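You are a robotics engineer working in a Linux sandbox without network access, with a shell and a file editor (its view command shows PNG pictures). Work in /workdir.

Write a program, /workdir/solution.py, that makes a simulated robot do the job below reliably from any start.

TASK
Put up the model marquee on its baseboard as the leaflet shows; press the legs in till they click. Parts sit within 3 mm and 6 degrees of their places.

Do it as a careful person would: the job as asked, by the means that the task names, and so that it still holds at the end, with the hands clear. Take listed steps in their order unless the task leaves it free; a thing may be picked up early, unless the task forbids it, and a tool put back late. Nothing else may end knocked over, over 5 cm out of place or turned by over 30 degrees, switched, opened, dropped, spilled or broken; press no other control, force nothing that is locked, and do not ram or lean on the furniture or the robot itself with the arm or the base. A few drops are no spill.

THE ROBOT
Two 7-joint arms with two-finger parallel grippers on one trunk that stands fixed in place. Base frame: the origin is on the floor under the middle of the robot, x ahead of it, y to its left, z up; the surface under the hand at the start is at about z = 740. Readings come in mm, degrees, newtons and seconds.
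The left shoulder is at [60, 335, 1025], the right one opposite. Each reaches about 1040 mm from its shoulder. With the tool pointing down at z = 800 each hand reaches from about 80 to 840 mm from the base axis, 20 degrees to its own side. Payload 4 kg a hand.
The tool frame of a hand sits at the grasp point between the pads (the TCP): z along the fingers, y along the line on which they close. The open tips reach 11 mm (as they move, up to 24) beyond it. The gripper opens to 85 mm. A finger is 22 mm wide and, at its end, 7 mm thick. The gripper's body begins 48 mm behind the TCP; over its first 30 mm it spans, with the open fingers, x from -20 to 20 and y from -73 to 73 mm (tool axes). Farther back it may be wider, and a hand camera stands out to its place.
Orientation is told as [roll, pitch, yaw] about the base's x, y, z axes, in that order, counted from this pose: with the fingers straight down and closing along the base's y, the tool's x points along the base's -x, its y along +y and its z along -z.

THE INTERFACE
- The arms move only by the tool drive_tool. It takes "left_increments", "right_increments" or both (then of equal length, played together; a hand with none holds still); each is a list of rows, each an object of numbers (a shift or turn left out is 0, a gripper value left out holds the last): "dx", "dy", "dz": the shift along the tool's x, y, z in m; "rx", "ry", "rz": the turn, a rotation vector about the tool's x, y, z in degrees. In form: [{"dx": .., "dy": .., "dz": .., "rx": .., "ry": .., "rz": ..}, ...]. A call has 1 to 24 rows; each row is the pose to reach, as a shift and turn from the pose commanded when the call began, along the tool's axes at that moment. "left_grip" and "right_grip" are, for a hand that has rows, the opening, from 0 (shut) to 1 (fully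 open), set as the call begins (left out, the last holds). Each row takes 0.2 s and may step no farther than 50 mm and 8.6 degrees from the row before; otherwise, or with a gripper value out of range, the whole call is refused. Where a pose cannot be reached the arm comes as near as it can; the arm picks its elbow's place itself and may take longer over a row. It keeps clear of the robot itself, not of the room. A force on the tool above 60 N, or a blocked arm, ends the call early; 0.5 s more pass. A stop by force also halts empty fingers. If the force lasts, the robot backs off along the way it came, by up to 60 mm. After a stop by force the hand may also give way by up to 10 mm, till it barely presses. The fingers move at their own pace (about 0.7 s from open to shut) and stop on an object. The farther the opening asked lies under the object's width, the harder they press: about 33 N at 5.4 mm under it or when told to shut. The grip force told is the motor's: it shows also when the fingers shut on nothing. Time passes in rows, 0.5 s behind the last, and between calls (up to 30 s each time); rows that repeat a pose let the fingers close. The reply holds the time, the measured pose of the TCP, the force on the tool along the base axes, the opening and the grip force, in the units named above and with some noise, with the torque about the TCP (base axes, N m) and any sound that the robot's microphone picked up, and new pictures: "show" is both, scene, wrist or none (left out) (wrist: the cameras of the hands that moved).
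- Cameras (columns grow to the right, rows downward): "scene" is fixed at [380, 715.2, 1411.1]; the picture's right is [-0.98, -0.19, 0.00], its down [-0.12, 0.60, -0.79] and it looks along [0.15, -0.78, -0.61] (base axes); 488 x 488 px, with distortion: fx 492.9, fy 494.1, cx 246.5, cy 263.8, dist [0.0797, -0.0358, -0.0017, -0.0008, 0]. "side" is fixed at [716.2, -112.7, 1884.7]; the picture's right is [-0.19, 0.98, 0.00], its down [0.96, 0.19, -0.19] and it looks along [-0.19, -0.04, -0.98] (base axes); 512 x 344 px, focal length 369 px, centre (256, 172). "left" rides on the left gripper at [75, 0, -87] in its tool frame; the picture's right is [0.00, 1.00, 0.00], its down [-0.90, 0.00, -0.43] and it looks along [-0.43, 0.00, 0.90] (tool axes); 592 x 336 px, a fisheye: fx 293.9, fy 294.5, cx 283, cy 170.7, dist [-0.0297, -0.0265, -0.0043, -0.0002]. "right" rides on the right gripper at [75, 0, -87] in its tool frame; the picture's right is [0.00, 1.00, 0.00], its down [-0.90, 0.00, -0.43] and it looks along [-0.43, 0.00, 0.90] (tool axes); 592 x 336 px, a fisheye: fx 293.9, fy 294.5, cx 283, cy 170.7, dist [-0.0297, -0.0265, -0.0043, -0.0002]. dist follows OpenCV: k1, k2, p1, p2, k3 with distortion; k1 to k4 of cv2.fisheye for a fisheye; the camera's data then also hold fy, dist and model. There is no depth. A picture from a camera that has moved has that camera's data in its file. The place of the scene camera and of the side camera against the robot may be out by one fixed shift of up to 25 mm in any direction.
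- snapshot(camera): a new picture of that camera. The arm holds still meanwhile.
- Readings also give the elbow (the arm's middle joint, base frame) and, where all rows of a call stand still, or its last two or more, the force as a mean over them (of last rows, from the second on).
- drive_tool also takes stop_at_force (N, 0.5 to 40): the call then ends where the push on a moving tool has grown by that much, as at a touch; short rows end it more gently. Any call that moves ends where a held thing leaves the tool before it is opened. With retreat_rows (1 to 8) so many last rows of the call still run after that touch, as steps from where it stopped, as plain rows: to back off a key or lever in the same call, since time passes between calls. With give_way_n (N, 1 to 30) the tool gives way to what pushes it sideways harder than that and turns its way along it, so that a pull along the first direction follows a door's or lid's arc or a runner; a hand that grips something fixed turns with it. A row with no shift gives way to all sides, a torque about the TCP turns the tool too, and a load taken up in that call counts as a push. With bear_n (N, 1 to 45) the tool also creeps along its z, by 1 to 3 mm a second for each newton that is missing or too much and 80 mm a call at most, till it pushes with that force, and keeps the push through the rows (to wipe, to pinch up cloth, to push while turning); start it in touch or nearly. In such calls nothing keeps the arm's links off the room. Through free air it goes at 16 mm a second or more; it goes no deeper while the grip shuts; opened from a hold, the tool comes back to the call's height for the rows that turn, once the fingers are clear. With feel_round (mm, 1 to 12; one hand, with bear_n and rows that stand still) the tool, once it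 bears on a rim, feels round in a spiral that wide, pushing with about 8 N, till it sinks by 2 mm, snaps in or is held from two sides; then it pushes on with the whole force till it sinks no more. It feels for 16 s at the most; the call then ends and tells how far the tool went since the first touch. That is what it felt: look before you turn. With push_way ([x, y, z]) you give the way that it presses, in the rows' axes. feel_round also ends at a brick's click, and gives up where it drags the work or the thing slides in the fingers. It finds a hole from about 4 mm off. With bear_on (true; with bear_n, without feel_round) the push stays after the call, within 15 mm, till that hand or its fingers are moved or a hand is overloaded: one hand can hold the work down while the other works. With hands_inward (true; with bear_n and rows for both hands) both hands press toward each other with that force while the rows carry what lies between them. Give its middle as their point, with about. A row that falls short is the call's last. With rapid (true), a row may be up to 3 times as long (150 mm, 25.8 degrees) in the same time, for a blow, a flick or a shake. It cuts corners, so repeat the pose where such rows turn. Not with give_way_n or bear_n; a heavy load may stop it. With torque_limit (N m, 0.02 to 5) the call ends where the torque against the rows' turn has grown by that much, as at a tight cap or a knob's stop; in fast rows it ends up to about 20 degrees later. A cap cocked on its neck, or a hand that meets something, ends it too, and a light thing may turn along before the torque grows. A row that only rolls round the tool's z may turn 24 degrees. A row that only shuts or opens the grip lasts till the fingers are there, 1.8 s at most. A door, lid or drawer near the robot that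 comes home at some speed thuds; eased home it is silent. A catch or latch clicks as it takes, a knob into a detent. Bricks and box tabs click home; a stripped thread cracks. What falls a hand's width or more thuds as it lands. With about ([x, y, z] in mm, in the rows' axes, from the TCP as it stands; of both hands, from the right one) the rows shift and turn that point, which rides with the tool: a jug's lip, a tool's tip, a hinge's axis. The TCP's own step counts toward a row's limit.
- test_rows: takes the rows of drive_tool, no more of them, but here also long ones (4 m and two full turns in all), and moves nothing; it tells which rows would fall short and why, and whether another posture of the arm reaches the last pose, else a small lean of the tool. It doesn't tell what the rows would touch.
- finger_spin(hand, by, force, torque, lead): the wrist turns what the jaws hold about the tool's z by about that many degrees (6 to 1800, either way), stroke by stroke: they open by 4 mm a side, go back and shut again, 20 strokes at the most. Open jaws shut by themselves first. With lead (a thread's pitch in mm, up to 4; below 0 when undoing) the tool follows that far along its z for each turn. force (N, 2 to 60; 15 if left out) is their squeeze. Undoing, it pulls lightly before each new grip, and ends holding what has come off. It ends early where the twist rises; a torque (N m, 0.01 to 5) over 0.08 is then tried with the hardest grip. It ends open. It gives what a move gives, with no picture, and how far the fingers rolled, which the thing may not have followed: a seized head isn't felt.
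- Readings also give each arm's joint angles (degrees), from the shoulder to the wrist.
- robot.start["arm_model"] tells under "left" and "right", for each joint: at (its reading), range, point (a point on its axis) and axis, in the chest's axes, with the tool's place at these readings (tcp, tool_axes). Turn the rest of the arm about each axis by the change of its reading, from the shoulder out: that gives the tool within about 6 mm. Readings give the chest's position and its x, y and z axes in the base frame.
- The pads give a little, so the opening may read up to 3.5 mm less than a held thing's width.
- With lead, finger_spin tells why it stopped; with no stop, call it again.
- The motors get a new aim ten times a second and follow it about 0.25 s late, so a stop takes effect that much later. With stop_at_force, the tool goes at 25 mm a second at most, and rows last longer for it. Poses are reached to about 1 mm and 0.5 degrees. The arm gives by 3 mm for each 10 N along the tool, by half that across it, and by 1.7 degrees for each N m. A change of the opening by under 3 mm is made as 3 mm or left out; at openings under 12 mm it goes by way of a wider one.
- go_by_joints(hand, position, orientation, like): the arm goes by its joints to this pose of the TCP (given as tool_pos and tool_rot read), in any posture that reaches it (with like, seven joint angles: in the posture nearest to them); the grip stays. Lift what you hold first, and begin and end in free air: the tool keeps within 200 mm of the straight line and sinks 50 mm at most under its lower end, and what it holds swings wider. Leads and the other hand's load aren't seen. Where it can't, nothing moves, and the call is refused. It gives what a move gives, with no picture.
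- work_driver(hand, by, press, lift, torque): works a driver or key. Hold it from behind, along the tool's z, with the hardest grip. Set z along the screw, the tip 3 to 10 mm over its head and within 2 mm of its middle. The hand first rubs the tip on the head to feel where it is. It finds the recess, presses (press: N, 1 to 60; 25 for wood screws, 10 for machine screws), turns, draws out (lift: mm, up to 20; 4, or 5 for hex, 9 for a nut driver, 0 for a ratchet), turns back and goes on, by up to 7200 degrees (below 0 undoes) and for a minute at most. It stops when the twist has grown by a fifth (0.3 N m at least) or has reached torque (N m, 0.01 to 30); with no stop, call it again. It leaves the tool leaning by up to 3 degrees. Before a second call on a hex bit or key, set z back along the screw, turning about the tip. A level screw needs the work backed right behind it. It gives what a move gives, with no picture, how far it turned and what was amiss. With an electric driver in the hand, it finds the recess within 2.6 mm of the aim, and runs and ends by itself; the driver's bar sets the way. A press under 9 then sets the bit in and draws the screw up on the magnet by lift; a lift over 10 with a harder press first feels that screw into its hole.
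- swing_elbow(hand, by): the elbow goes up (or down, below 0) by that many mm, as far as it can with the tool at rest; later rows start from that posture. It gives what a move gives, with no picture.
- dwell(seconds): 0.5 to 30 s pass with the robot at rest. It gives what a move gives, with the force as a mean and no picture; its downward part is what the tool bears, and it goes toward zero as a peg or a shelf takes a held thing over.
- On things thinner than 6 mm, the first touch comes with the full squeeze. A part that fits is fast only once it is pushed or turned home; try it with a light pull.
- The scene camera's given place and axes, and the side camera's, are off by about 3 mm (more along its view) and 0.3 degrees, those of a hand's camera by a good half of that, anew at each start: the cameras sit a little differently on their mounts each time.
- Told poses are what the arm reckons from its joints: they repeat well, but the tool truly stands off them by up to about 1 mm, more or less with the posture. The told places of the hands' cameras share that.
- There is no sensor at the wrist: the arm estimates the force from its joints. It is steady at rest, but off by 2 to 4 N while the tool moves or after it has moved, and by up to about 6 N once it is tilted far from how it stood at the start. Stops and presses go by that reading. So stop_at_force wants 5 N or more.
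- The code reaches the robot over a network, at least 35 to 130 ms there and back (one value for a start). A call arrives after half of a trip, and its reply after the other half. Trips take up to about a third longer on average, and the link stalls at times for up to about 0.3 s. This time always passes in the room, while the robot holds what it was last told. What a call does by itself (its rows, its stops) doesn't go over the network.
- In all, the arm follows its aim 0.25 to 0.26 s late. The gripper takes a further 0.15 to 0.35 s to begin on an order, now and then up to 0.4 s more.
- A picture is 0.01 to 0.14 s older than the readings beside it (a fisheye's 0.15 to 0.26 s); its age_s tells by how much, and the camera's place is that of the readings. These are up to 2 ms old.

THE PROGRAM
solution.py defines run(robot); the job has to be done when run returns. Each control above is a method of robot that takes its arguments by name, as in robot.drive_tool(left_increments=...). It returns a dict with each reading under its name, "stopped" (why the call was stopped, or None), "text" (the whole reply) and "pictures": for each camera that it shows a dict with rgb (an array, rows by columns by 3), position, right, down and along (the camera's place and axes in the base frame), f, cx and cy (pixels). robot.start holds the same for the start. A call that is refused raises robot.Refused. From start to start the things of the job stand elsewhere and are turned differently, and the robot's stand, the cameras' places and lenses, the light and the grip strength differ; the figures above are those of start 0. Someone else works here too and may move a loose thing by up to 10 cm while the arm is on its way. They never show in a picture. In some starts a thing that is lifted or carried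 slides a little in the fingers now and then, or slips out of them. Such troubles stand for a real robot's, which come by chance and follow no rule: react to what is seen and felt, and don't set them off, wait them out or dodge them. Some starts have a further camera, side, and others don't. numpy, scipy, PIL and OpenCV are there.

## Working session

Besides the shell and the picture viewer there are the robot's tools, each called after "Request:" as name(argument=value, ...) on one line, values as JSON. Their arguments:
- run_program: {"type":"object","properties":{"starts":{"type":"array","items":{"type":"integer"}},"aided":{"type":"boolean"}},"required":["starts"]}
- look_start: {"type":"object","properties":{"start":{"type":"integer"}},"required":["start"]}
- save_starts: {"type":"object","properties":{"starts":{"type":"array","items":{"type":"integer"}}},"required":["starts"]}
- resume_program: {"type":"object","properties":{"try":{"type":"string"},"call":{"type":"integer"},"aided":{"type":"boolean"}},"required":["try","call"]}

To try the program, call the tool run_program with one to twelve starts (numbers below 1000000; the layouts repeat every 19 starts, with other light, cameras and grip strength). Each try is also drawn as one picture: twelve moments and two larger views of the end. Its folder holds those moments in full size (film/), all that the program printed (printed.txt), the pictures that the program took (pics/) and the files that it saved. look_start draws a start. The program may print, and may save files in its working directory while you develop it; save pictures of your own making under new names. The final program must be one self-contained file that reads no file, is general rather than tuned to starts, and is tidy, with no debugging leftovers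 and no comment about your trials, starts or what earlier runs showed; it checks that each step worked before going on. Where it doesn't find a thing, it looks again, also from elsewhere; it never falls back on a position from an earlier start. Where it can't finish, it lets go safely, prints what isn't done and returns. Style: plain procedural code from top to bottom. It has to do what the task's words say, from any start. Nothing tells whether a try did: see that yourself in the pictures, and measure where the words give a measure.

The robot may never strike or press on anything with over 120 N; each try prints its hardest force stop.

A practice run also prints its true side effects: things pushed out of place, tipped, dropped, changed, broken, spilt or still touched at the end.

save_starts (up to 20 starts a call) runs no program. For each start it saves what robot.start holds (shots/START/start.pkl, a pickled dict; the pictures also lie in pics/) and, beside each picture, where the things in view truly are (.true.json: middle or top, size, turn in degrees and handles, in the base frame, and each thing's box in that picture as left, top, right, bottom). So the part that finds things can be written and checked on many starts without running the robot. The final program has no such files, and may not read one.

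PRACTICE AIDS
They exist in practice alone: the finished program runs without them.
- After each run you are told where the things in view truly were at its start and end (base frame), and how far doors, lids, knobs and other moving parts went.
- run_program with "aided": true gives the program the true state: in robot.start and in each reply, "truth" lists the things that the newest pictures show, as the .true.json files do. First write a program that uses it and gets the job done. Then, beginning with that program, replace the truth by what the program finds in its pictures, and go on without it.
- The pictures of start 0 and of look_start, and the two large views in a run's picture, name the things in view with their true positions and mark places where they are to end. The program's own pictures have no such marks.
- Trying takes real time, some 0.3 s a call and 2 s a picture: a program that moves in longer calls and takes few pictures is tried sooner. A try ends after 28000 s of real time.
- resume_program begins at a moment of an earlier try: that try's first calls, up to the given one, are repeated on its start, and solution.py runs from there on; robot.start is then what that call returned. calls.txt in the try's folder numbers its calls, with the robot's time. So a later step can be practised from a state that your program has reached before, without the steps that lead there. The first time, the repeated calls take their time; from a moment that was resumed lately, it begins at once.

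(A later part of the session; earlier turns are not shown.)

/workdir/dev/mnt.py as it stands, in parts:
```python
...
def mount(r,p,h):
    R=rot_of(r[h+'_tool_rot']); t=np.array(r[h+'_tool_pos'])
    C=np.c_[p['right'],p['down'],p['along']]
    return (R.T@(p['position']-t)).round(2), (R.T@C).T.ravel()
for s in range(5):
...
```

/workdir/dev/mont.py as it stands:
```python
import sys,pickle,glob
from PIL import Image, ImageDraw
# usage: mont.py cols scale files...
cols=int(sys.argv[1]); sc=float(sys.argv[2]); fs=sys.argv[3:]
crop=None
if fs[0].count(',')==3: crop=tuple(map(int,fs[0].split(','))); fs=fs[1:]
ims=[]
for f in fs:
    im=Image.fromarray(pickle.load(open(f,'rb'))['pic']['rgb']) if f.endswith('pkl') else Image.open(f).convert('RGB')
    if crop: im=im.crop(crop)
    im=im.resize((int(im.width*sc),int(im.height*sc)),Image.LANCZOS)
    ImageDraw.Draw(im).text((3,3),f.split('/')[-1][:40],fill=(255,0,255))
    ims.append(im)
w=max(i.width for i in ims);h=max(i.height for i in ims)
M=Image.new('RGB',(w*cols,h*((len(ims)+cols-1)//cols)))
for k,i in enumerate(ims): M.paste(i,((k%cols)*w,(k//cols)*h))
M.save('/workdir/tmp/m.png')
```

Request:
run_program(starts=[5])

```text
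start 5: the program ran to its end; ended at 278 s after 184 calls; force stops 0; side effects: none; picture: runs/003_start5/film.png
truly, at the start (base frame, mm): model baseboard middle [558.0, 5.0, 757.0], turned -91.0 degrees; roof truss middle [594.0, 344.0, 792.0], turned -105.0 degrees; roof truss middle [580.0, 291.0, 792.0], turned -105.0 degrees; roof truss middle [566.0, 238.0, 792.0], turned -105.0 degrees; roof rail middle [331.0, 15.0, 760.0], turned -99.0 degrees; roof rail middle [364.0, 10.0, 760.0], turned -99.0 degrees; roof rail middle [397.0, 5.0, 760.0], turned -99.0 degrees; ball finial middle [705.0, -243.0, 755.0], turned 58.0 degrees; ball finial middle [426.0, -336.0, 755.0], turned 133.0 degrees; ball finial middle [508.0, -470.0, 755.0], turned 4.0 degrees; striped roof bay middle [535.0, -226.0, 780.0], turned 87.0 degrees; striped roof bay middle [597.0, -386.0, 780.0], turned 83.0 degrees; marquee leg middle [373.0, 350.0, 800.0], turned -98.0 degrees; marquee leg middle [366.0, 300.0, 800.0], turned -98.0 degrees; marquee leg middle [359.0, 251.0, 800.0], turned -98.0 degrees; marquee leg middle [323.0, 356.0, 800.0], turned -98.0 degrees
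truly, at the end (base frame, mm): model baseboard middle [558.0, 5.0, 757.0], turned -91.0 degrees; roof truss middle [594.0, 344.0, 792.0], turned -105.0 degrees; roof truss middle [581.0, 291.0, 792.0], turned -105.0 degrees; roof truss middle [566.0, 238.0, 792.0], turned -105.0 degrees; roof rail middle [331.0, 15.0, 760.0], turned -99.0 degrees; roof rail middle [364.0, 10.0, 760.0], turned -99.0 degrees; roof rail middle [397.0, 5.0, 760.0], turned -99.0 degrees; ball finial middle [705.0, -243.0, 755.0], turned 58.0 degrees; ball finial middle [427.0, -336.0, 755.0], turned 133.0 degrees; ball finial middle [508.0, -470.0, 755.0], turned 4.0 degrees; striped roof bay middle [535.0, -226.0, 780.0], turned 87.0 degrees; striped roof bay middle [597.0, -386.0, 780.0], turned 83.0 degrees; marquee leg middle [373.0, 350.0, 800.0], turned -98.0 degrees; marquee leg middle [367.0, 300.0, 800.0], turned -98.0 degrees; marquee leg middle [359.0, 251.0, 800.0], turned -98.0 degrees; marquee leg middle [323.0, 356.0, 800.0], turned -98.0 degrees
62.0] [ 568.7   -7.6 1018.3] [-0.0842  0.0493 -0.9952] [3.2, 1.2, -0.2]
truss 12.0 28.9 [3.3, 0.6, 1.0] [580.3, 291.1, 811.8]
SHORT left [ 450.   40. 1080.] [455.0, 51.1, 1078.1] [0.0, 0.1, -0.7] None [175.2, -45.8, 92.3, 71.7, 46.7, 101.0, 110.3]
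SHORT left [580. 291. 807.] [580.6, 291.1, 811.7] [-0.1, 0.0, -14.9] stopped in row 12 (left hand): the force on the tool changed by as much as was asked; the commanded pose now lies on the row's line, as far along as the tool got [145.6, -74.4, 95.4, 90.3, 74.3, 84.7, 140.5]
truss back [580.6, 291.1, 811.7] [1.7, 0.2, 2.7] stopped in row 12 (left hand): the force on the tool changed by as much as was asked; the commanded pose now lies on the row's line, as far along as the tool got
leg 9.5 30.0 [3.7, 0.7, -0.2] [366.7, 299.6, 841.8]
SHORT left [ 450.   40. 1080.] [447.6, 48.8, 1080.5] [-0.1, -0.2, -0.1] None [175.1, -44.9, 92.2, 72.7, 46.0, 100.5, 108.8]
SHORT left [366. 300. 837.] [366.6, 299.2, 841.8] [0.1, 0.2, -8.1] stopped in row 12 (left hand): the force on the tool changed by as much as was asked; the commanded pose now lies on the row's line, as far along as the tool got [131.7, -63.5, 85.4, 130.0, 66.3, 76.8, 108.1]
leg back [366.6, 299.2, 841.8] [1.0, -0.2, 1.6] stopped in row 12 (left hand): the force on the tool changed by as much as was asked; the commanded pose now lies on the row's line, as far along as the tool got
finial 14.8 29.4 [0.3, 0.4, -0.4] [426.1, -336.1, 769.9]
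SHORT right [ 426. -336.  765.] [426.0, -335.7, 770.1] [0.0, 0.0, -45.2] stopped in row 12 (right hand): the force on the tool changed by as much as was asked; the commanded pose now lies on the row's line, as far along as the tool got [-25.0, 40.8, -33.8, 120.7, 44.2, 31.4, 93.3]
finial back [426.0, -335.7, 770.1] [0.3, 0.0, 2.0] stopped in row 12 (right hand): the force on the tool changed by as much as was asked; the commanded pose now lies on the row's line, as far along as the tool got
roof 14.0 30.1 [-0.2, 1.8, 0.4] [535.1, -226.6, 830.9]
SHORT right [ 535. -226.  826.] [535.2, -225.3, 831.2] [0.4, 0.0, -93.2] stopped in row 12 (right hand): the force on the tool changed by as much as was asked; the commanded pose now lies on the row's line, as far along as the tool got [-10.4, 43.9, -37.3, 95.0, 32.4, 51.9, 47.2]
roof back [535.2, -225.3, 831.2] [-1.5, 0.6, 0.0] stopped in row 12 (right hand): the force on the tool changed by as much as was asked; the commanded pose now lies on the row's line, as far along as the tool got
```

```bash
cd /workdir; head -8 runs/003_start5/printed.txt | cut -c1-200; ls runs/003_start5/*.pkl | xargs -n1 basename | tr '\n' ' '; cd runs/003_start5; python3 ../../dev/mont.py 3 0.86 *trussshut* *right_truss* *legshut* *right_leg* *finialshut* *left_finial* *roofshut* *left_roof* *trussat*
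```

```text
SHORT right [594.   5. 925.] [585.0, 5.1, 931.6] [0.0, 17.9, -0.1] None [27.0, 71.2, -21.7, 8.2, 10.9, 116.5, 146.6]
[493.8, 4.6, 867.0] [-0.1, 0.1, -180.0] [569.3   4.4 955. ] [-0.4286  0.0013 -0.9035] [0.7, -0.2, -0.4]
[493.8, 4.7, 867.1] [-0.1, 0.1, -180.0] [569.3   4.4 955. ] [-0.4286  0.0014 -0.9036] [0.9, -0.1, -0.4]
[493.8, 4.6, 867.1] [-0.1, 0.1, -180.0] [569.3   4.4 955. ] [-0.4286  0.0014 -0.9036] [0.9, -0.2, -0.3]
SHORT left [511.   5. 985.] [500.9, 48.0, 991.5] [-0.1, -0.1, 6.4] None [175.3, -57.6, 90.5, 75.5, 58.5, 97.2, 100.8]
SHORT left [594.   5. 925.] [502.5, 47.6, 990.0] [0.0, 0.0, 6.5] None [175.5, -57.8, 90.7, 75.2, 58.5, 97.2, 101.0]
SHORT left [535. -18. 913.] [503.8, 46.9, 987.0] [-0.5, 0.2, 8.0] None [175.3, -58.0, 90.9, 75.3, 58.4, 96.6, 99.7]
SHORT left [558. -62. 985.] [505.0, 46.7, 987.3] [-0.5, 0.2, 9.0] None [175.4, -58.0, 91.1, 75.1, 58.4, 96.5, 98.9]
s001_right_board.pkl s002_right_board.pkl s003_right_board.pkl s004_right_board.pkl s005_right_board.pkl s006_right_board.pkl s007_right_board.pkl s008_right_board.pkl s009_right_board.pkl s010_right_board.pkl s011_right_board.pkl s012_left_board.pkl s013_left_board.pkl s014_left_board.pkl s015_left_board.pkl s016_left_board.pkl s017_left_board.pkl s018_left_board.pkl s019_left_board.pkl s020_left_board.pkl s021_left_board.pkl s022_left_board.pkl s023_left_trusspre.pkl s024_left_trusspre.pkl s025_left_trussat.pkl s026_left_trussshut.pkl s027_left_trussheld.pkl s028_right_truss.pkl s029_right_truss.pkl s030_right_trussunder.pkl s031_right_trussunder.pkl s032_left_trussheld.pkl s033_left_legpre.pkl s034_left_legpre.pkl s035_left_legat.pkl s036_left_legshut.pkl s037_left_legheld.pkl s038_right_leg.pkl s039_right_leg.pkl s040_right_legunder.pkl s041_left_legheld.pkl s042_right_finialpre.pkl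 s043_right_finialpre.pkl s044_right_finialat.pkl s045_right_finialshut.pkl s046_right_finialheld.pkl s047_left_finial.pkl s048_left_finial.pkl s049_left_finialunder.pkl s050_right_finialheld.pkl s051_right_roofpre.pkl s052_right_roofpre.pkl s053_right_roofat.pkl s054_right_roofshut.pkl s055_right_roofheld.pkl s056_left_roof.pkl s057_left_roof.pkl s058_left_roofunder.pkl s059_right_roofheld.pkl 
```

View /workdir/tmp/m.png

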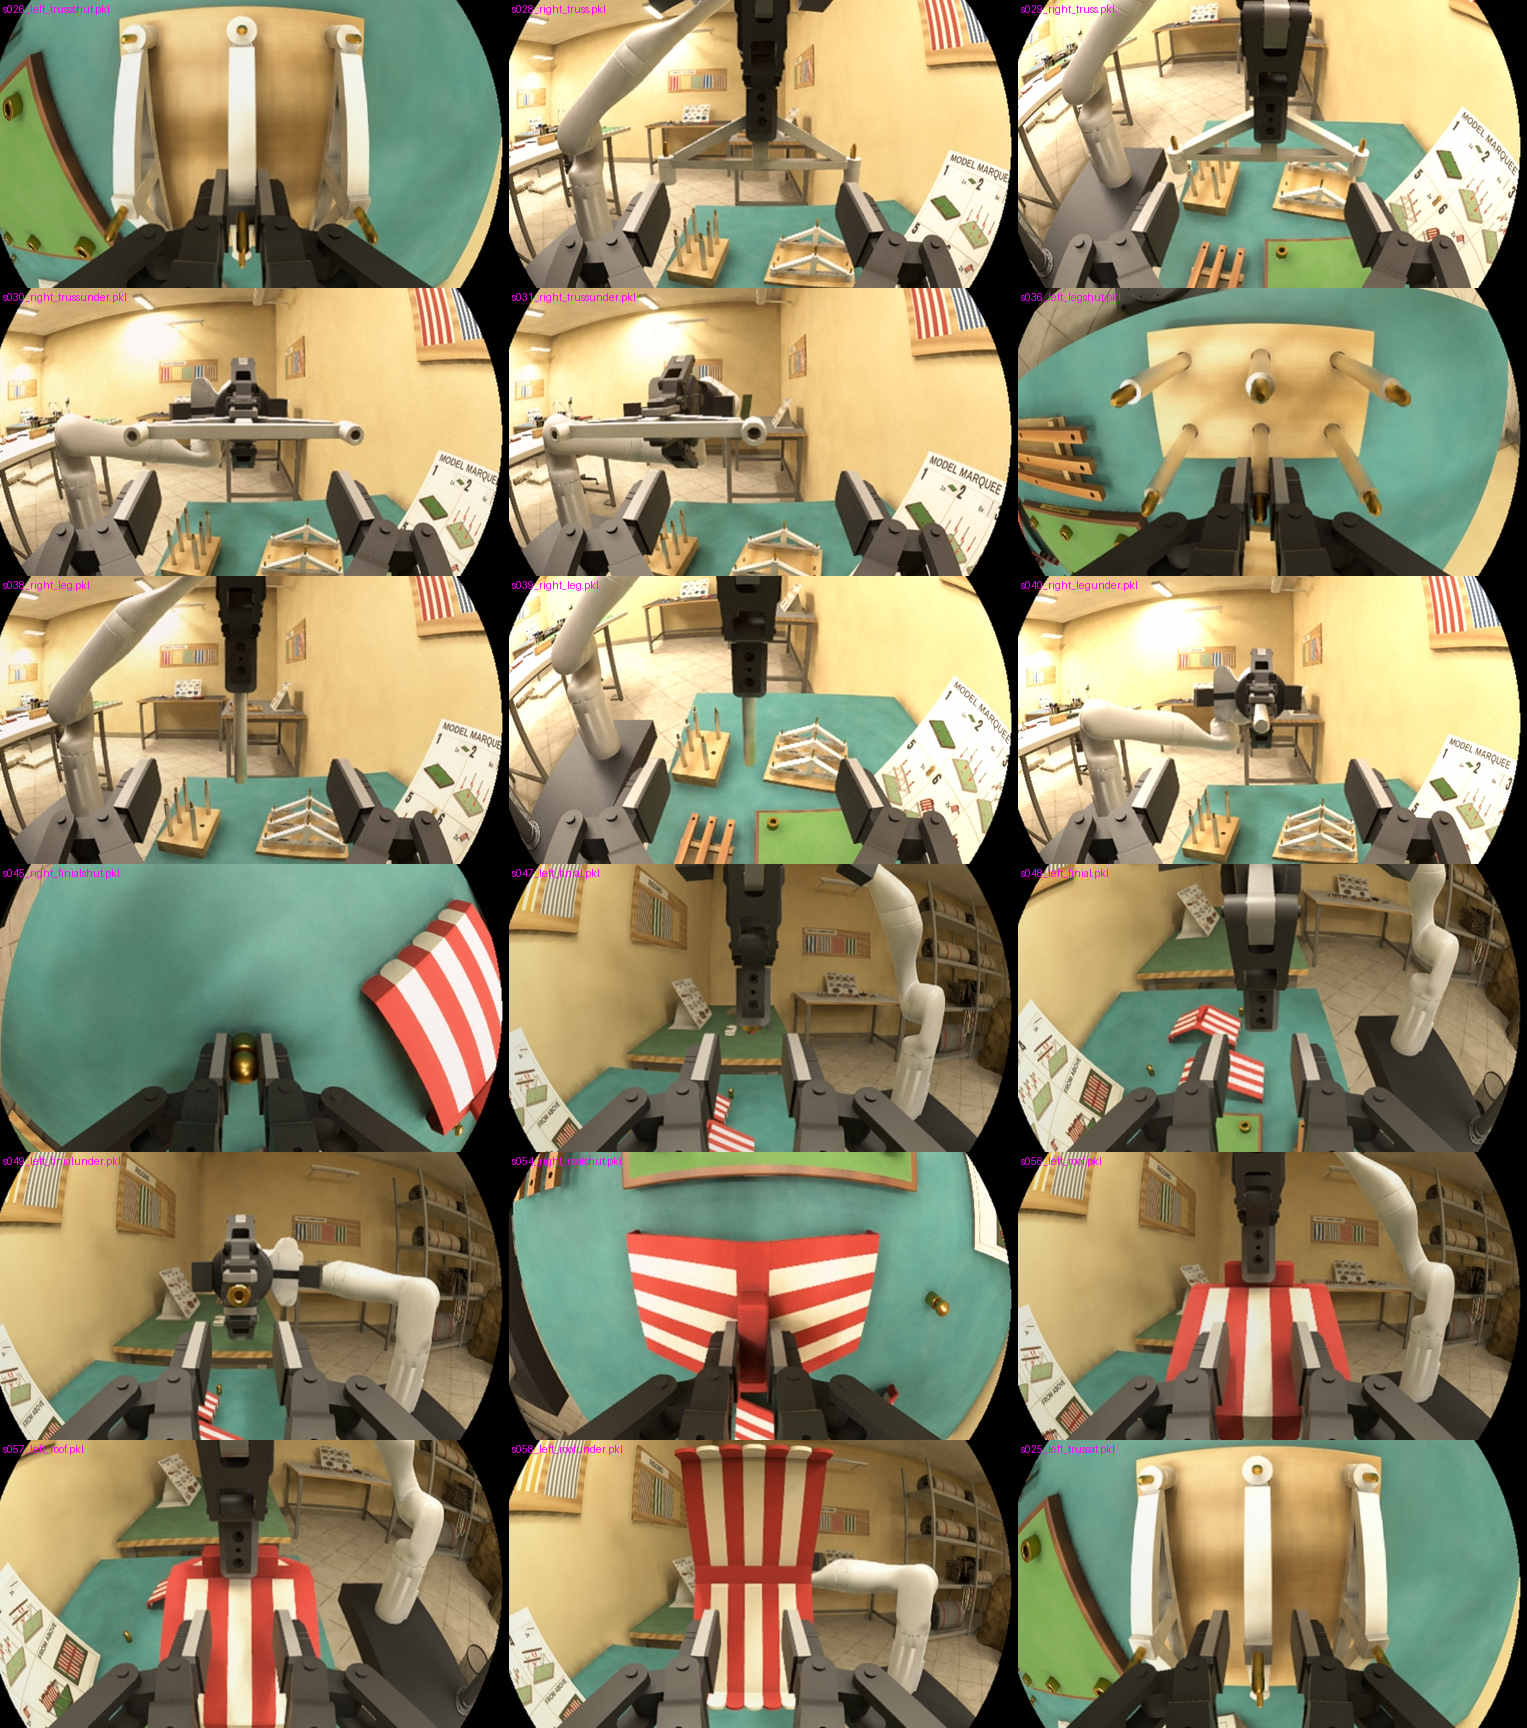

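```bash
cd /workdir; mkdir -p src; cat > src/a_geom.py <<'E'
"""Puts up the model marquee: legs, trusses, rails, finials and roof bays, in the leaflet's order.

Lengths are in mm and angles in degrees. A pose is a 4 x 4 matrix in the base frame.
"""
import itertools

import cv2
import numpy as np
from scipy.spatial import ConvexHull
from scipy.spatial.transform import Rotation

HANDS = ("left", "right")
SIDE = {"left": 1, "right": -1}
OTHER = {"left": "right", "right": "left"}
UP = np.array([0.0, 0.0, 1.0])
FINGERS_DOWN = np.diag([-1.0, 1.0, -1.0, 1.0])
TABLE_Z = 740.0

state = {}


# ---------------------------------------------------------------- poses

def shift(x=0.0, y=0.0, z=0.0):
    pose = np.eye(4)
    pose[:3, 3] = x, y, z
    return pose


def turn(axes, angles):
    pose = np.eye(4)
    pose[:3, :3] = Rotation.from_euler(axes, angles, degrees=True).as_matrix()
    return pose


def upright(x, y, z, yaw=0.0):
    return shift(x, y, z) @ turn("z", yaw)


def inverse(pose):
    return np.linalg.inv(pose)


def carry_points(pose, points):
    return np.asarray(points, float) @ pose[:3, :3].T + pose[:3, 3]


def unit(vectors):
    return vectors / np.maximum(np.linalg.norm(vectors, axis=-1, keepdims=True), 1e-9)


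def yaw_of(pose):
    return np.degrees(np.arctan2(pose[1, 0], pose[0, 0]))


def tilt_of(pose):
    return np.degrees(np.arccos(np.clip(pose[2, 2], -1, 1)))


def step_pose(step):
    """The pose of a step: a shift and a rotation vector."""
    pose = shift(*step[:3])
    pose[:3, :3] = Rotation.from_rotvec(step[3:], degrees=True).as_matrix()
    return pose


def step_between(start, end):
    """The step from one pose to another, along the axes of the first."""
    change = inverse(start) @ end
    return np.r_[change[:3, 3], Rotation.from_matrix(change[:3, :3]).as_rotvec(degrees=True)]


def gap_between(start, end):
    step = step_between(start, end)
    return np.linalg.norm(step[:3]), np.linalg.norm(step[3:])


# ---------------------------------------------------------------- shapes

def segment(start, end, first, second):
    """Edge samples: rows of a point, its tangent and the normals of the two faces that meet."""
    start, end = np.asarray(start, float), np.asarray(end, float)
    count = int(np.clip(np.linalg.norm(end - start) / 2.5, 2, 50))
    points = start + np.outer((np.arange(count) + 0.5) / count, end - start)
    return np.c_[points, np.tile(np.r_[unit(end - start), first, second], (count, 1))]


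def round_of(count):
    angles = (np.arange(count) + 0.5) * 2 * np.pi / count
    return np.c_[np.cos(angles), np.sin(angles), np.zeros(count)]


def circle(centre, radius, face, wall):
    out = round_of(int(12 + 2 * radius))
    faces = np.tile(face * UP, (len(out), 1))
    return np.c_[centre + radius * out, np.cross(UP, out), faces, out if wall else faces]


def planes_of(corners):
    return np.unique(ConvexHull(corners).equations.round(5), axis=0)


def solid(corners):
    corners = np.array(corners, float)
    planes = planes_of(corners)
    touching = np.abs(corners @ planes[:, :3].T + planes[:, 3]) < 0.01
    edges = []
    for a, b in itertools.combinations(range(len(planes)), 2):
        ends = corners[touching[:, a] & touching[:, b]]
        if len(ends) == 2:
            edges.append(segment(*ends, planes[a, :3], planes[b, :3]))
    return {"hulls": [planes], "corners": [corners], "edges": edges}


def box(xs, ys, zs):
    return solid(list(itertools.product(xs, ys, zs)))


def rod(x, y, radius, low, high, rims=(-1, 1)):
    corners = np.vstack([[x, y, z] + radius * round_of(12) for z in (low, high)])
    edges = [circle([x, y, high if face > 0 else low], radius, face, True) for face in rims]
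    return {"hulls": [planes_of(corners)], "corners": [corners], "edges": edges,
            "rods": [(x, y, radius, low, high)]}


def ball(x, y, z, radius):
    corners = np.vstack([[x, y, z + radius * np.sin(a)] + radius * np.cos(a) * round_of(8)
                         for a in np.radians([-80, -40, 0, 40, 80])])
    return {"hulls": [planes_of(corners)], "corners": [corners], "balls": [(x, y, z, radius)]}


def hole(x, y, z, radius, face=1):
    return {"edges": [circle([x, y, z], radius, face, False)]}


def inside(hulls, points, margin=0.0):
    return np.any([(points @ h[:, :3].T + h[:, 3]).max(axis=1) < margin for h in hulls], axis=0)


def shape_of(pieces):
    """Joins pieces into one shape, without the edges where two of them lie flush."""
    shape = {key: [item for piece in pieces for item in piece.get(key, [])]
             for key in ("hulls", "corners", "edges", "rods", "balls")}
    edges = np.vstack(shape["edges"])
    points, first, second = edges[:, :3], edges[:, 6:9], edges[:, 9:]
    flush = inside(shape["hulls"], points + 0.3 * first - 0.1 * second)
    flush |= inside(shape["hulls"], points + 0.3 * second - 0.1 * first)
    flush &= ~inside(shape["hulls"], points + 0.1 * first + 0.1 * second)
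    shape["edges"] = edges[~flush]
    shape["bounds"] = [(c.mean(axis=0), np.linalg.norm(c - c.mean(axis=0), axis=1).max())
                       for c in shape["corners"]]
    shape["corners"] = np.vstack(shape["corners"])
    return shape


E
cat > src/c_vision.py <<'E'
# ---------------------------------------------------------------- pictures

def view_of(picture, hand, tool, opening):
    """A hand camera's picture with all that is needed to measure in it."""
    camera = shift(*picture["position"])
    axes = np.c_[picture["right"], picture["down"], picture["along"]]
    camera[:3, :3] = Rotation.from_matrix(axes).as_matrix()
    rgb = cv2.GaussianBlur(np.asarray(picture["rgb"], np.float32), (0, 0), 0.6)
    grey = rgb.mean(axis=2, keepdims=True)
    vivid = 0.6 * grey + 1.5 * (rgb - grey)
    level = cv2.GaussianBlur(grey, (0, 0), 4)[..., None] + 30
    slopes = [cv2.Scharr(vivid, -1, *way, scale=1 / 32) / level for way in ((1, 0), (0, 1))]
    return {"hand": hand, "tool": tool, "camera": camera, "rgb": rgb, "slopes": slopes,
            "gripper": gripper_shape(opening), "dist": np.asarray(picture["dist"], float),
            "focal": np.array([picture["f"], picture["fy"]]),
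            "centre": np.array([picture["cx"], picture["cy"]])}


def camera_of(view):
    return view["camera"] @ state["mount"][view["hand"]]


def project(view, points):
    camera = camera_of(view)
    local = (np.asarray(points, float) - camera[:3, 3]) @ camera[:3, :3]
    across = np.maximum(np.hypot(local[..., 0], local[..., 1]), 1e-9)
    angle = np.minimum(np.arctan2(across, local[..., 2]), 1.3)
    bent = angle * np.polyval(np.r_[view["dist"][::-1], 1], angle ** 2)
    return view["centre"] + view["focal"] * local[..., :2] * (bent / across)[..., None]


def in_picture(view, pixels, margin=4):
    rows, columns = view["rgb"].shape[:2]
    framed = np.all((pixels > margin) & (pixels < [columns - 1 - margin, rows - 1 - margin]), axis=-1)
    return framed & (np.linalg.norm((pixels - view["centre"]) / view["focal"], axis=-1) < 0.92)


def sample(image, pixels):
    """The image's values at a table of pixels."""
    return cv2.remap(image, pixels.astype(np.float32), None, cv2.INTER_LINEAR)


def hidden(eye, points, bodies):
    """Which points the bodies hide from the eye."""
    result = np.zeros(len(points), bool)
    for body in bodies:
        back = inverse(body["pose"])
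        start = carry_points(back, eye)
        rays = carry_points(back, points) - start
        ways = unit(rays)
        for planes, (middle, radius) in zip(body["shape"]["hulls"], body["shape"]["bounds"]):
            offset = middle - start
            near = np.flatnonzero(~result & (offset @ offset - (ways @ offset) ** 2 < radius ** 2))
            if len(near):
                rates = rays[near] @ planes[:, :3].T + 1e-9
                meets = -(planes[:, :3] @ start + planes[:, 3] + 0.15) / rates
                enter = np.where(rates < 0, meets, 0).max(axis=1)
                leave = np.where(rates > 0, meets, 1).min(axis=1)
                result[near] = enter < leave
    return result


def outline(shape, eye):
    """Points and tangents of the edges and contours that face an eye, in the shape's frame."""
    edges = shape["edges"]
    sight = unit(eye - edges[:, :3])
    facing = np.maximum((sight * edges[:, 6:9]).sum(axis=1), (sight * edges[:, 9:]).sum(axis=1))
    found = [edges[facing > 0.12, :6]]
    for x, y, radius, low, high in shape["rods"]:
        away = np.array([eye[0] - x, eye[1] - y, 0])
        distance = np.linalg.norm(away)
        count = int((high - low) * distance / np.hypot(distance, eye[2] - high) / 1.2)
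        if distance > 1.5 * radius and count:
            lean = radius / distance
            heights = low + (np.arange(count) + 0.5) / count * (high - low)
            for side in (-1, 1):
                out = lean * unit(away) + side * np.sqrt(1 - lean ** 2) * np.cross(UP, unit(away))
                points = [x, y, 0] + radius * out + np.outer(heights, UP)
                found.append(np.c_[points, np.tile(UP, (count, 1))])
    for *middle, radius in shape["balls"]:
        way = unit(eye - middle)
        first = unit(np.cross(way, [0.6, 0.8, 0]))
        out = round_of(int(12 + 3 * radius)) @ [first, np.cross(way, first), way]
        found.append(np.c_[middle + radius * out, np.cross(way, out)])
    return np.vstack(found)


def seen_edges(view, body, others):
    """A body's edge points that the view shows, with their pixels and their normals there."""
    eye = camera_of(view)[:3, 3]
    edges = outline(body["shape"], carry_points(inverse(body["pose"]), eye))
    points, tangents = carry_points(body["pose"], edges[:, :3]), edges[:, 3:] @ body["pose"][:3, :3].T
    keep = in_picture(view, project(view, points))
    points, tangents = points[keep], tangents[keep]
    screens = [body, {"pose": view["tool"], "shape": view["gripper"]}]
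    keep = ~hidden(eye, points, screens + [other for other in others if other is not body])
    points, tangents = points[keep], tangents[keep]
    pixels = project(view, points)
    along = unit(project(view, points + 0.1 * tangents) - pixels)
    return points, pixels, np.c_[-along[:, 1], along[:, 0]]


def edge_offsets(view, pixels, normals, reach):
    """How far along each normal the picture's likeliest edge lies, and how clear it is."""
    steps = np.arange(-reach - 1, reach + 1.1, 0.5)
    spots = pixels[:, None] + steps[:, None] * normals[:, None]
    du, dv = (sample(slope, spots) for slope in view["slopes"])
    nu, nv = normals[:, 0, None, None], normals[:, 1, None, None]
    across = np.linalg.norm(du * nu + dv * nv, axis=2)
    along = np.linalg.norm(dv * nu - du * nv, axis=2)[:, 2:-2]
    across = (across[:, :-2] + 2 * across[:, 1:-1] + across[:, 2:]) / 4
    before, here, after = across[:, :-2], across[:, 1:-1], across[:, 2:]
    clear = here ** 2 / (here ** 2 + 0.05 ** 2) * ((here >= before) & (here > after) & (here > 1.5 * along))
    best = np.argmax(clear * here ** 0.3 * np.exp(-(steps[2:-2] / reach) ** 2), axis=1)
    pick = np.arange(len(pixels)), best
    bend = np.minimum(before[pick] - 2 * here[pick] + after[pick], -1e-9)
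    return steps[2:-2][best] + np.clip(0.25 * (before[pick] - after[pick]) / bend, -0.5, 0.5), clear[pick]


def levers(pose, points, pulls):
    """How a step of a pose moves edge points along their normals in the picture."""
    arms, pulls = carry_points(inverse(pose), points), pulls @ pose[:3, :3]
    return np.c_[pulls, np.radians(np.cross(arms, pulls))]


def edge_terms(view, body, others, reach):
    """A body's edge points, their pixels per mm, their offsets from the picture and their weights."""
    points, pixels, normals = seen_edges(view, body, others)
    if not len(points):
        return points, points, np.zeros(0), np.zeros(0)
    offsets, clear = edge_offsets(view, pixels, normals, reach)
    pulls = np.stack([((project(view, points + 0.1 * way) - pixels) * normals).sum(axis=1) / 0.1
                      for way in np.eye(3)], axis=1)
    return points, pulls, offsets, clear / (1 + (offsets / (0.45 * reach)) ** 2) ** 2


def fit(body, views, spread, others=(), reaches=(6, 4, 3, 2, 2, 1.5, 1.5), expected=None):
    """Moves a body onto the pictures' edges, within a spread along its own axes of where it is
    expected. Gives the share of its edges that the pictures bear out."""
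    expected = body["pose"] if expected is None else expected
    stiffness = 1 / np.asarray(spread, float) ** 2
    for reach in reaches:
        terms = [edge_terms(view, body, others, reach) for view in views]
        points, pulls, offsets, weights = (np.concatenate(column) for column in zip(*terms))
        rows = levers(body["pose"], points, pulls)
        weighted = rows.T * weights / (0.5 * reach) ** 2
        pull = weighted @ offsets + stiffness * step_between(body["pose"], expected)
        body["pose"] = body["pose"] @ step_pose(np.linalg.solve(weighted @ rows + np.diag(stiffness), pull))
    return weights.sum() / (len(weights) + 5)


E
cat > src/b_shapes.py <<'E'
def pin(x, y, radius, low, high):
    return [rod(x, y, radius, low, high - radius, rims=(-1,)), ball(x, y, high - radius, 0.9 * radius)]


def tip_reach(opening):
    """How far the fingertips reach beyond the TCP."""
    return np.sqrt(57.15 ** 2 - (opening / 2 - 5) ** 2) - 32.8


def gripper_shape(opening):
    tip, half = tip_reach(opening), opening / 2
    pieces = [box((-40, 40), (-45, 45), (-140, -75))]
    for side in (-1, 1):
        pieces += [box((-13, 13), (side * (half - 0.5), side * (half + 10)), (tip - 40, tip + 2)),
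                   box((-13, 13), (side * (half + 5), side * (half + 17)), (tip - 40, tip - 14)),
                   box((-17, 17), (side * (half + 5), side * (half + 34)), (tip - 62, tip - 34)),
                   box((-22, 22), (side * 12, side * 75), (-80, tip - 43))]
    return shape_of(pieces)


SOCKETS = [(x, y) for x in (-120, 0, 120) for y in (-75, 75)]


def board_shape():
    pieces = [box((-150, 150), (-105, 105), (0, 20))]
    lawn = [(-144, -99, 20), (144, -99, 20), (144, 99, 20), (-144, 99, 20)]
    pieces.append({"edges": [segment(lawn[k - 1], lawn[k], UP, UP) for k in range(4)]})
    for x, y in SOCKETS:
        pieces += [rod(x, y, 10, 20, 34), hole(x, y, 34, 5.5)]
    return shape_of(pieces)


E
cat > dev/lib.py <<'E'
import glob,pickle,sys,json,os,time
for _f in sorted(glob.glob('/workdir/src/*.py')): exec(compile(open(_f).read(),_f,'exec'))
from PIL import Image
np.set_printoptions(precision=2,suppress=True,linewidth=200)
state['mount']={h:np.eye(4) for h in HANDS}
def tool_from(r,h): return shift(*r[h+'_tool_pos'])@turn('xyz',r[h+'_tool_rot'])@FINGERS_DOWN
def load(f):
    d=pickle.load(open(f,'rb')); h='left' if '_left' in os.path.basename(f) else 'right'
    v=view_of(d['pic'],h,tool_from(d['last'],h),d['last'][h+'_gripper_width']); v['raw']=d['pic']['rgb']; v['last']=d['last']; v['name']=os.path.basename(f); v['extra']=d
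    return v
def loads(pat): return [load(f) for f in sorted(glob.glob('/workdir/runs/'+pat))]
def overlay(v,bodies,sc=3,others=(),crop=True,pad=15):
    im=cv2.resize(np.ascontiguousarray(v.get('raw',v['rgb'].astype(np.uint8))),None,fx=sc,fy=sc,interpolation=cv2.INTER_CUBIC)
    allp=[]
    for b in bodies:
        _,px,_=seen_edges(v,b,list(bodies)+list(others)); allp.append(px)
        for p in px: cv2.circle(im,tuple(np.round(((p+.5)*sc-.5)*16).astype(int)),12,(255,0,255),-1,cv2.LINE_AA,4)
    allp=np.vstack(allp)
    if crop and len(allp):
        lo=np.maximum(allp.min(0)-pad,0)*sc; hi=(allp.max(0)+pad)*sc
        im=im[int(lo[1]):int(hi[1]),int(lo[0]):int(hi[0])]
    return im
def sheet(ims,W=1500,f='/workdir/tmp/m.png'):
    x=y=h=0; pos=[]
    for i in ims:
        if x+i.shape[1]>W and x: x=0;y+=h;h=0
        pos.append((x,y)); x+=i.shape[1]+2; h=max(h,i.shape[0]+2)
    M=Image.new('RGB',(max(p[0]+i.shape[1] for p,i in zip(pos,ims)),y+h))
    for p,i in zip(pos,ims): M.paste(Image.fromarray(i),p)
    M.save(f)
def rectify(v,T,xs,ys,sc=6,grid=10):
    X,Y=np.meshgrid(np.arange(xs[0],xs[1],1/sc),np.arange(ys[1],ys[0],-1/sc))
    px=project(v,carry_points(T,np.stack([X,Y,0*X],-1)))
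    im=cv2.remap(v['raw'],px.astype(np.float32),None,cv2.INTER_CUBIC)
    if grid:
      for x in range(int(np.ceil(xs[0]/grid))*grid,xs[1],grid):
        for y in range(int(np.ceil(ys[0]/grid))*grid,ys[1],grid):
            cv2.drawMarker(im,(int((x-xs[0])*sc),int((ys[1]-y)*sc)),(255,0,255) if x and y else (0,0,255),cv2.MARKER_CROSS,5)
    return im
E
cat > dev/cal1.py <<'E'
from lib import *
V=loads('003*/*board.pkl')
for v in V:
    m=inverse(v['tool'])@v['camera']; nom=shift(75,0,-87.7)@turn('y',-25.5)@turn('z',90)
    e=v['camera']@inverse(nom)@inverse(v['tool'])
    print(v['hand'],round(yaw_of(v['tool'])),step_between(nom,m), (v['camera']@inverse(nom))[:3,3]-v['tool'][:3,3], step_between(np.eye(4),e)[3:])
board={'shape':board_shape(),'pose':upright(558,5,740,-91)}
ims=[]
for v in V:
    b=dict(board); q=fit(b,[v],[5,5,5,1,1,1]); print(round(q,2),step_between(board['pose'],b['pose'])); ims.append(overlay(v,[b]))
sheet([ims[9],ims[5]])
E
cd dev; time python3 cal1.py
```

```text
right 180 [-0.4   0.36  0.17  0.    0.09 -0.03] [ 0.4  -0.21 -0.  ] [0.06 0.   0.07]
right 180 [-0.28  0.15 -0.28  0.    0.07 -0.1 ] [ 0.11 -0.1   0.29] [0.05 0.   0.1 ]
right 135 [-0.03  0.34  0.05  0.08  0.08 -0.01] [ 0.24 -0.05 -0.  ] [0.11 0.01 0.04]
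right 90 [ 0.26  0.38 -0.23  0.11  0.09 -0.09] [ 0.48 -0.08  0.23] [ 0.11 -0.04  0.12]
right 90 [ 0.27  0.19 -0.28  0.12 -0.01 -0.1 ] [0.31 0.03 0.22] [0.11 0.01 0.1 ]
right 90 [ 0.19  0.28  0.15  0.05  0.04 -0.09] [ 0.33 -0.26 -0.01] [0.05 0.03 0.1 ]
right 45 [ 0.4   0.02  0.08  0.07  0.04 -0.08] [ 0.41 -0.33 -0.16] [ 0.05 -0.05  0.09]
right 0 [ 0.17 -0.4  -0.57  0.05  0.01 -0.13] [ 0.68 -0.26  0.28] [ 0.04 -0.05  0.13]
right 0 [ 0.1  -0.49 -0.32  0.02 -0.12 -0.05] [0.53 0.11 0.31] [ 0.12 -0.02  0.05]
right 0 [ 0.25 -0.24 -0.63  0.07  0.01 -0.14] [ 0.6  -0.35  0.37] [ 0.05 -0.07  0.14]
right 0 [ 0.18 -0.47 -0.52  0.04 -0.03 -0.04] [ 0.72 -0.14  0.21] [ 0.04 -0.04  0.02]
left -174 [-0.24  0.41  0.49  0.08  0.15 -0.06] [ 0.45  0.14 -0.37] [0.1  0.09 0.12]
left -174 [-0.13  0.18  0.09 -0.01  0.1  -0.05] [0.21 0.11 0.01] [ 0.07 -0.    0.08]
left -172 [-0.23  0.46  0.06 -0.01  0.14 -0.  ] [0.45 0.1  0.15] [0.12 0.01 0.06]
left -171 [-0.4   0.05  0.2  -0.03  0.13 -0.04] [ 0.19 -0.09 -0.12] [ 0.1  -0.01  0.09]
left -90 [-0.61 -0.5  -0.03 -0.04  0.04 -0.04] [ 0.51 -0.43  0.05] [0.04 0.04 0.04]
left -90 [-0.4  -0.52 -0.25 -0.06 -0.02 -0.04] [ 0.41 -0.46  0.16] [ 0.06 -0.03  0.04]
left -90 [-0.49 -0.65 -0.07 -0.12  0.   -0.11] [ 0.43 -0.44  0.02] [ 0.12 -0.03  0.11]
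left -86 [-0.53 -0.53 -0.14 -0.05  0.05 -0.06] [ 0.43 -0.43  0.05] [0.05 0.04 0.07]
left -20 [ 0.09 -0.59 -0.18  0.02 -0.04 -0.08] [ 0.58 -0.28  0.13] [ 0.03 -0.03  0.08]
left -18 [ 0.24 -1.04 -0.31 -0.01 -0.06 -0.04] [ 0.95 -0.47  0.22] [ 0.06 -0.02  0.04]
left -18 [ 0.32 -0.79 -0.04  0.03 -0.11 -0.08] [ 0.77 -0.39 -0.06] [ 0.1  -0.07  0.07]
0.45 [ 0.05  0.17 -2.43 -0.22  0.02 -0.49]
0.55 [ 0.68 -0.18 -2.12 -0.12 -0.03 -0.43]
0.46 [ 0.06 -0.27 -1.78 -0.16  0.23 -0.4 ]
0.47 [-0.13  0.67 -2.07  0.06  0.2  -0.45]
0.5 [-0.36  0.15 -1.51  0.04 -0.1  -0.43]
0.42 [ 0.29  0.76 -1.72  0.07  0.21 -0.47]
0.46 [-0.15  1.13 -1.95  0.28  0.27 -0.44]
0.45 [ 0.1   1.62 -2.04  0.31  0.05 -0.38]
0.53 [ 0.16  1.01 -1.49  0.06  0.05 -0.45]
0.46 [ 0.08  0.53 -0.8  -0.26  0.   -0.42]
0.37 [-0.03  1.07 -1.07  0.87 -0.24 -0.07]
0.45 [ 1.32 -1.94 -0.43 -0.41 -0.06 -0.28]
0.45 [ 2.26 -1.26  0.4  -0.25 -0.17 -0.31]
0.45 [ 2.19 -0.89  0.59 -0.21 -0.13 -0.31]
0.45 [ 2.42 -1.08  0.38 -0.23 -0.11 -0.32]
0.5 [ 1.16  1.52  1.64  0.31  0.19 -0.2 ]
0.43 [ 1.51  1.57  1.14  0.48  0.01 -0.31]
0.43 [ 1.62  1.44  1.08  0.3   0.01 -0.25]
0.36 [ 0.51  0.34  0.2  -0.8  -0.32  0.69]
0.48 [-1.26  1.55  1.14  0.09  0.25 -0.26]
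0.47 [-0.62  2.01  1.87  0.08  0.15 -0.24]
0.48 [-0.66  1.64  1.25  0.04  0.2  -0.24]
real	0m3.321s
user	0m2.923s
sys	0m0.574s
```

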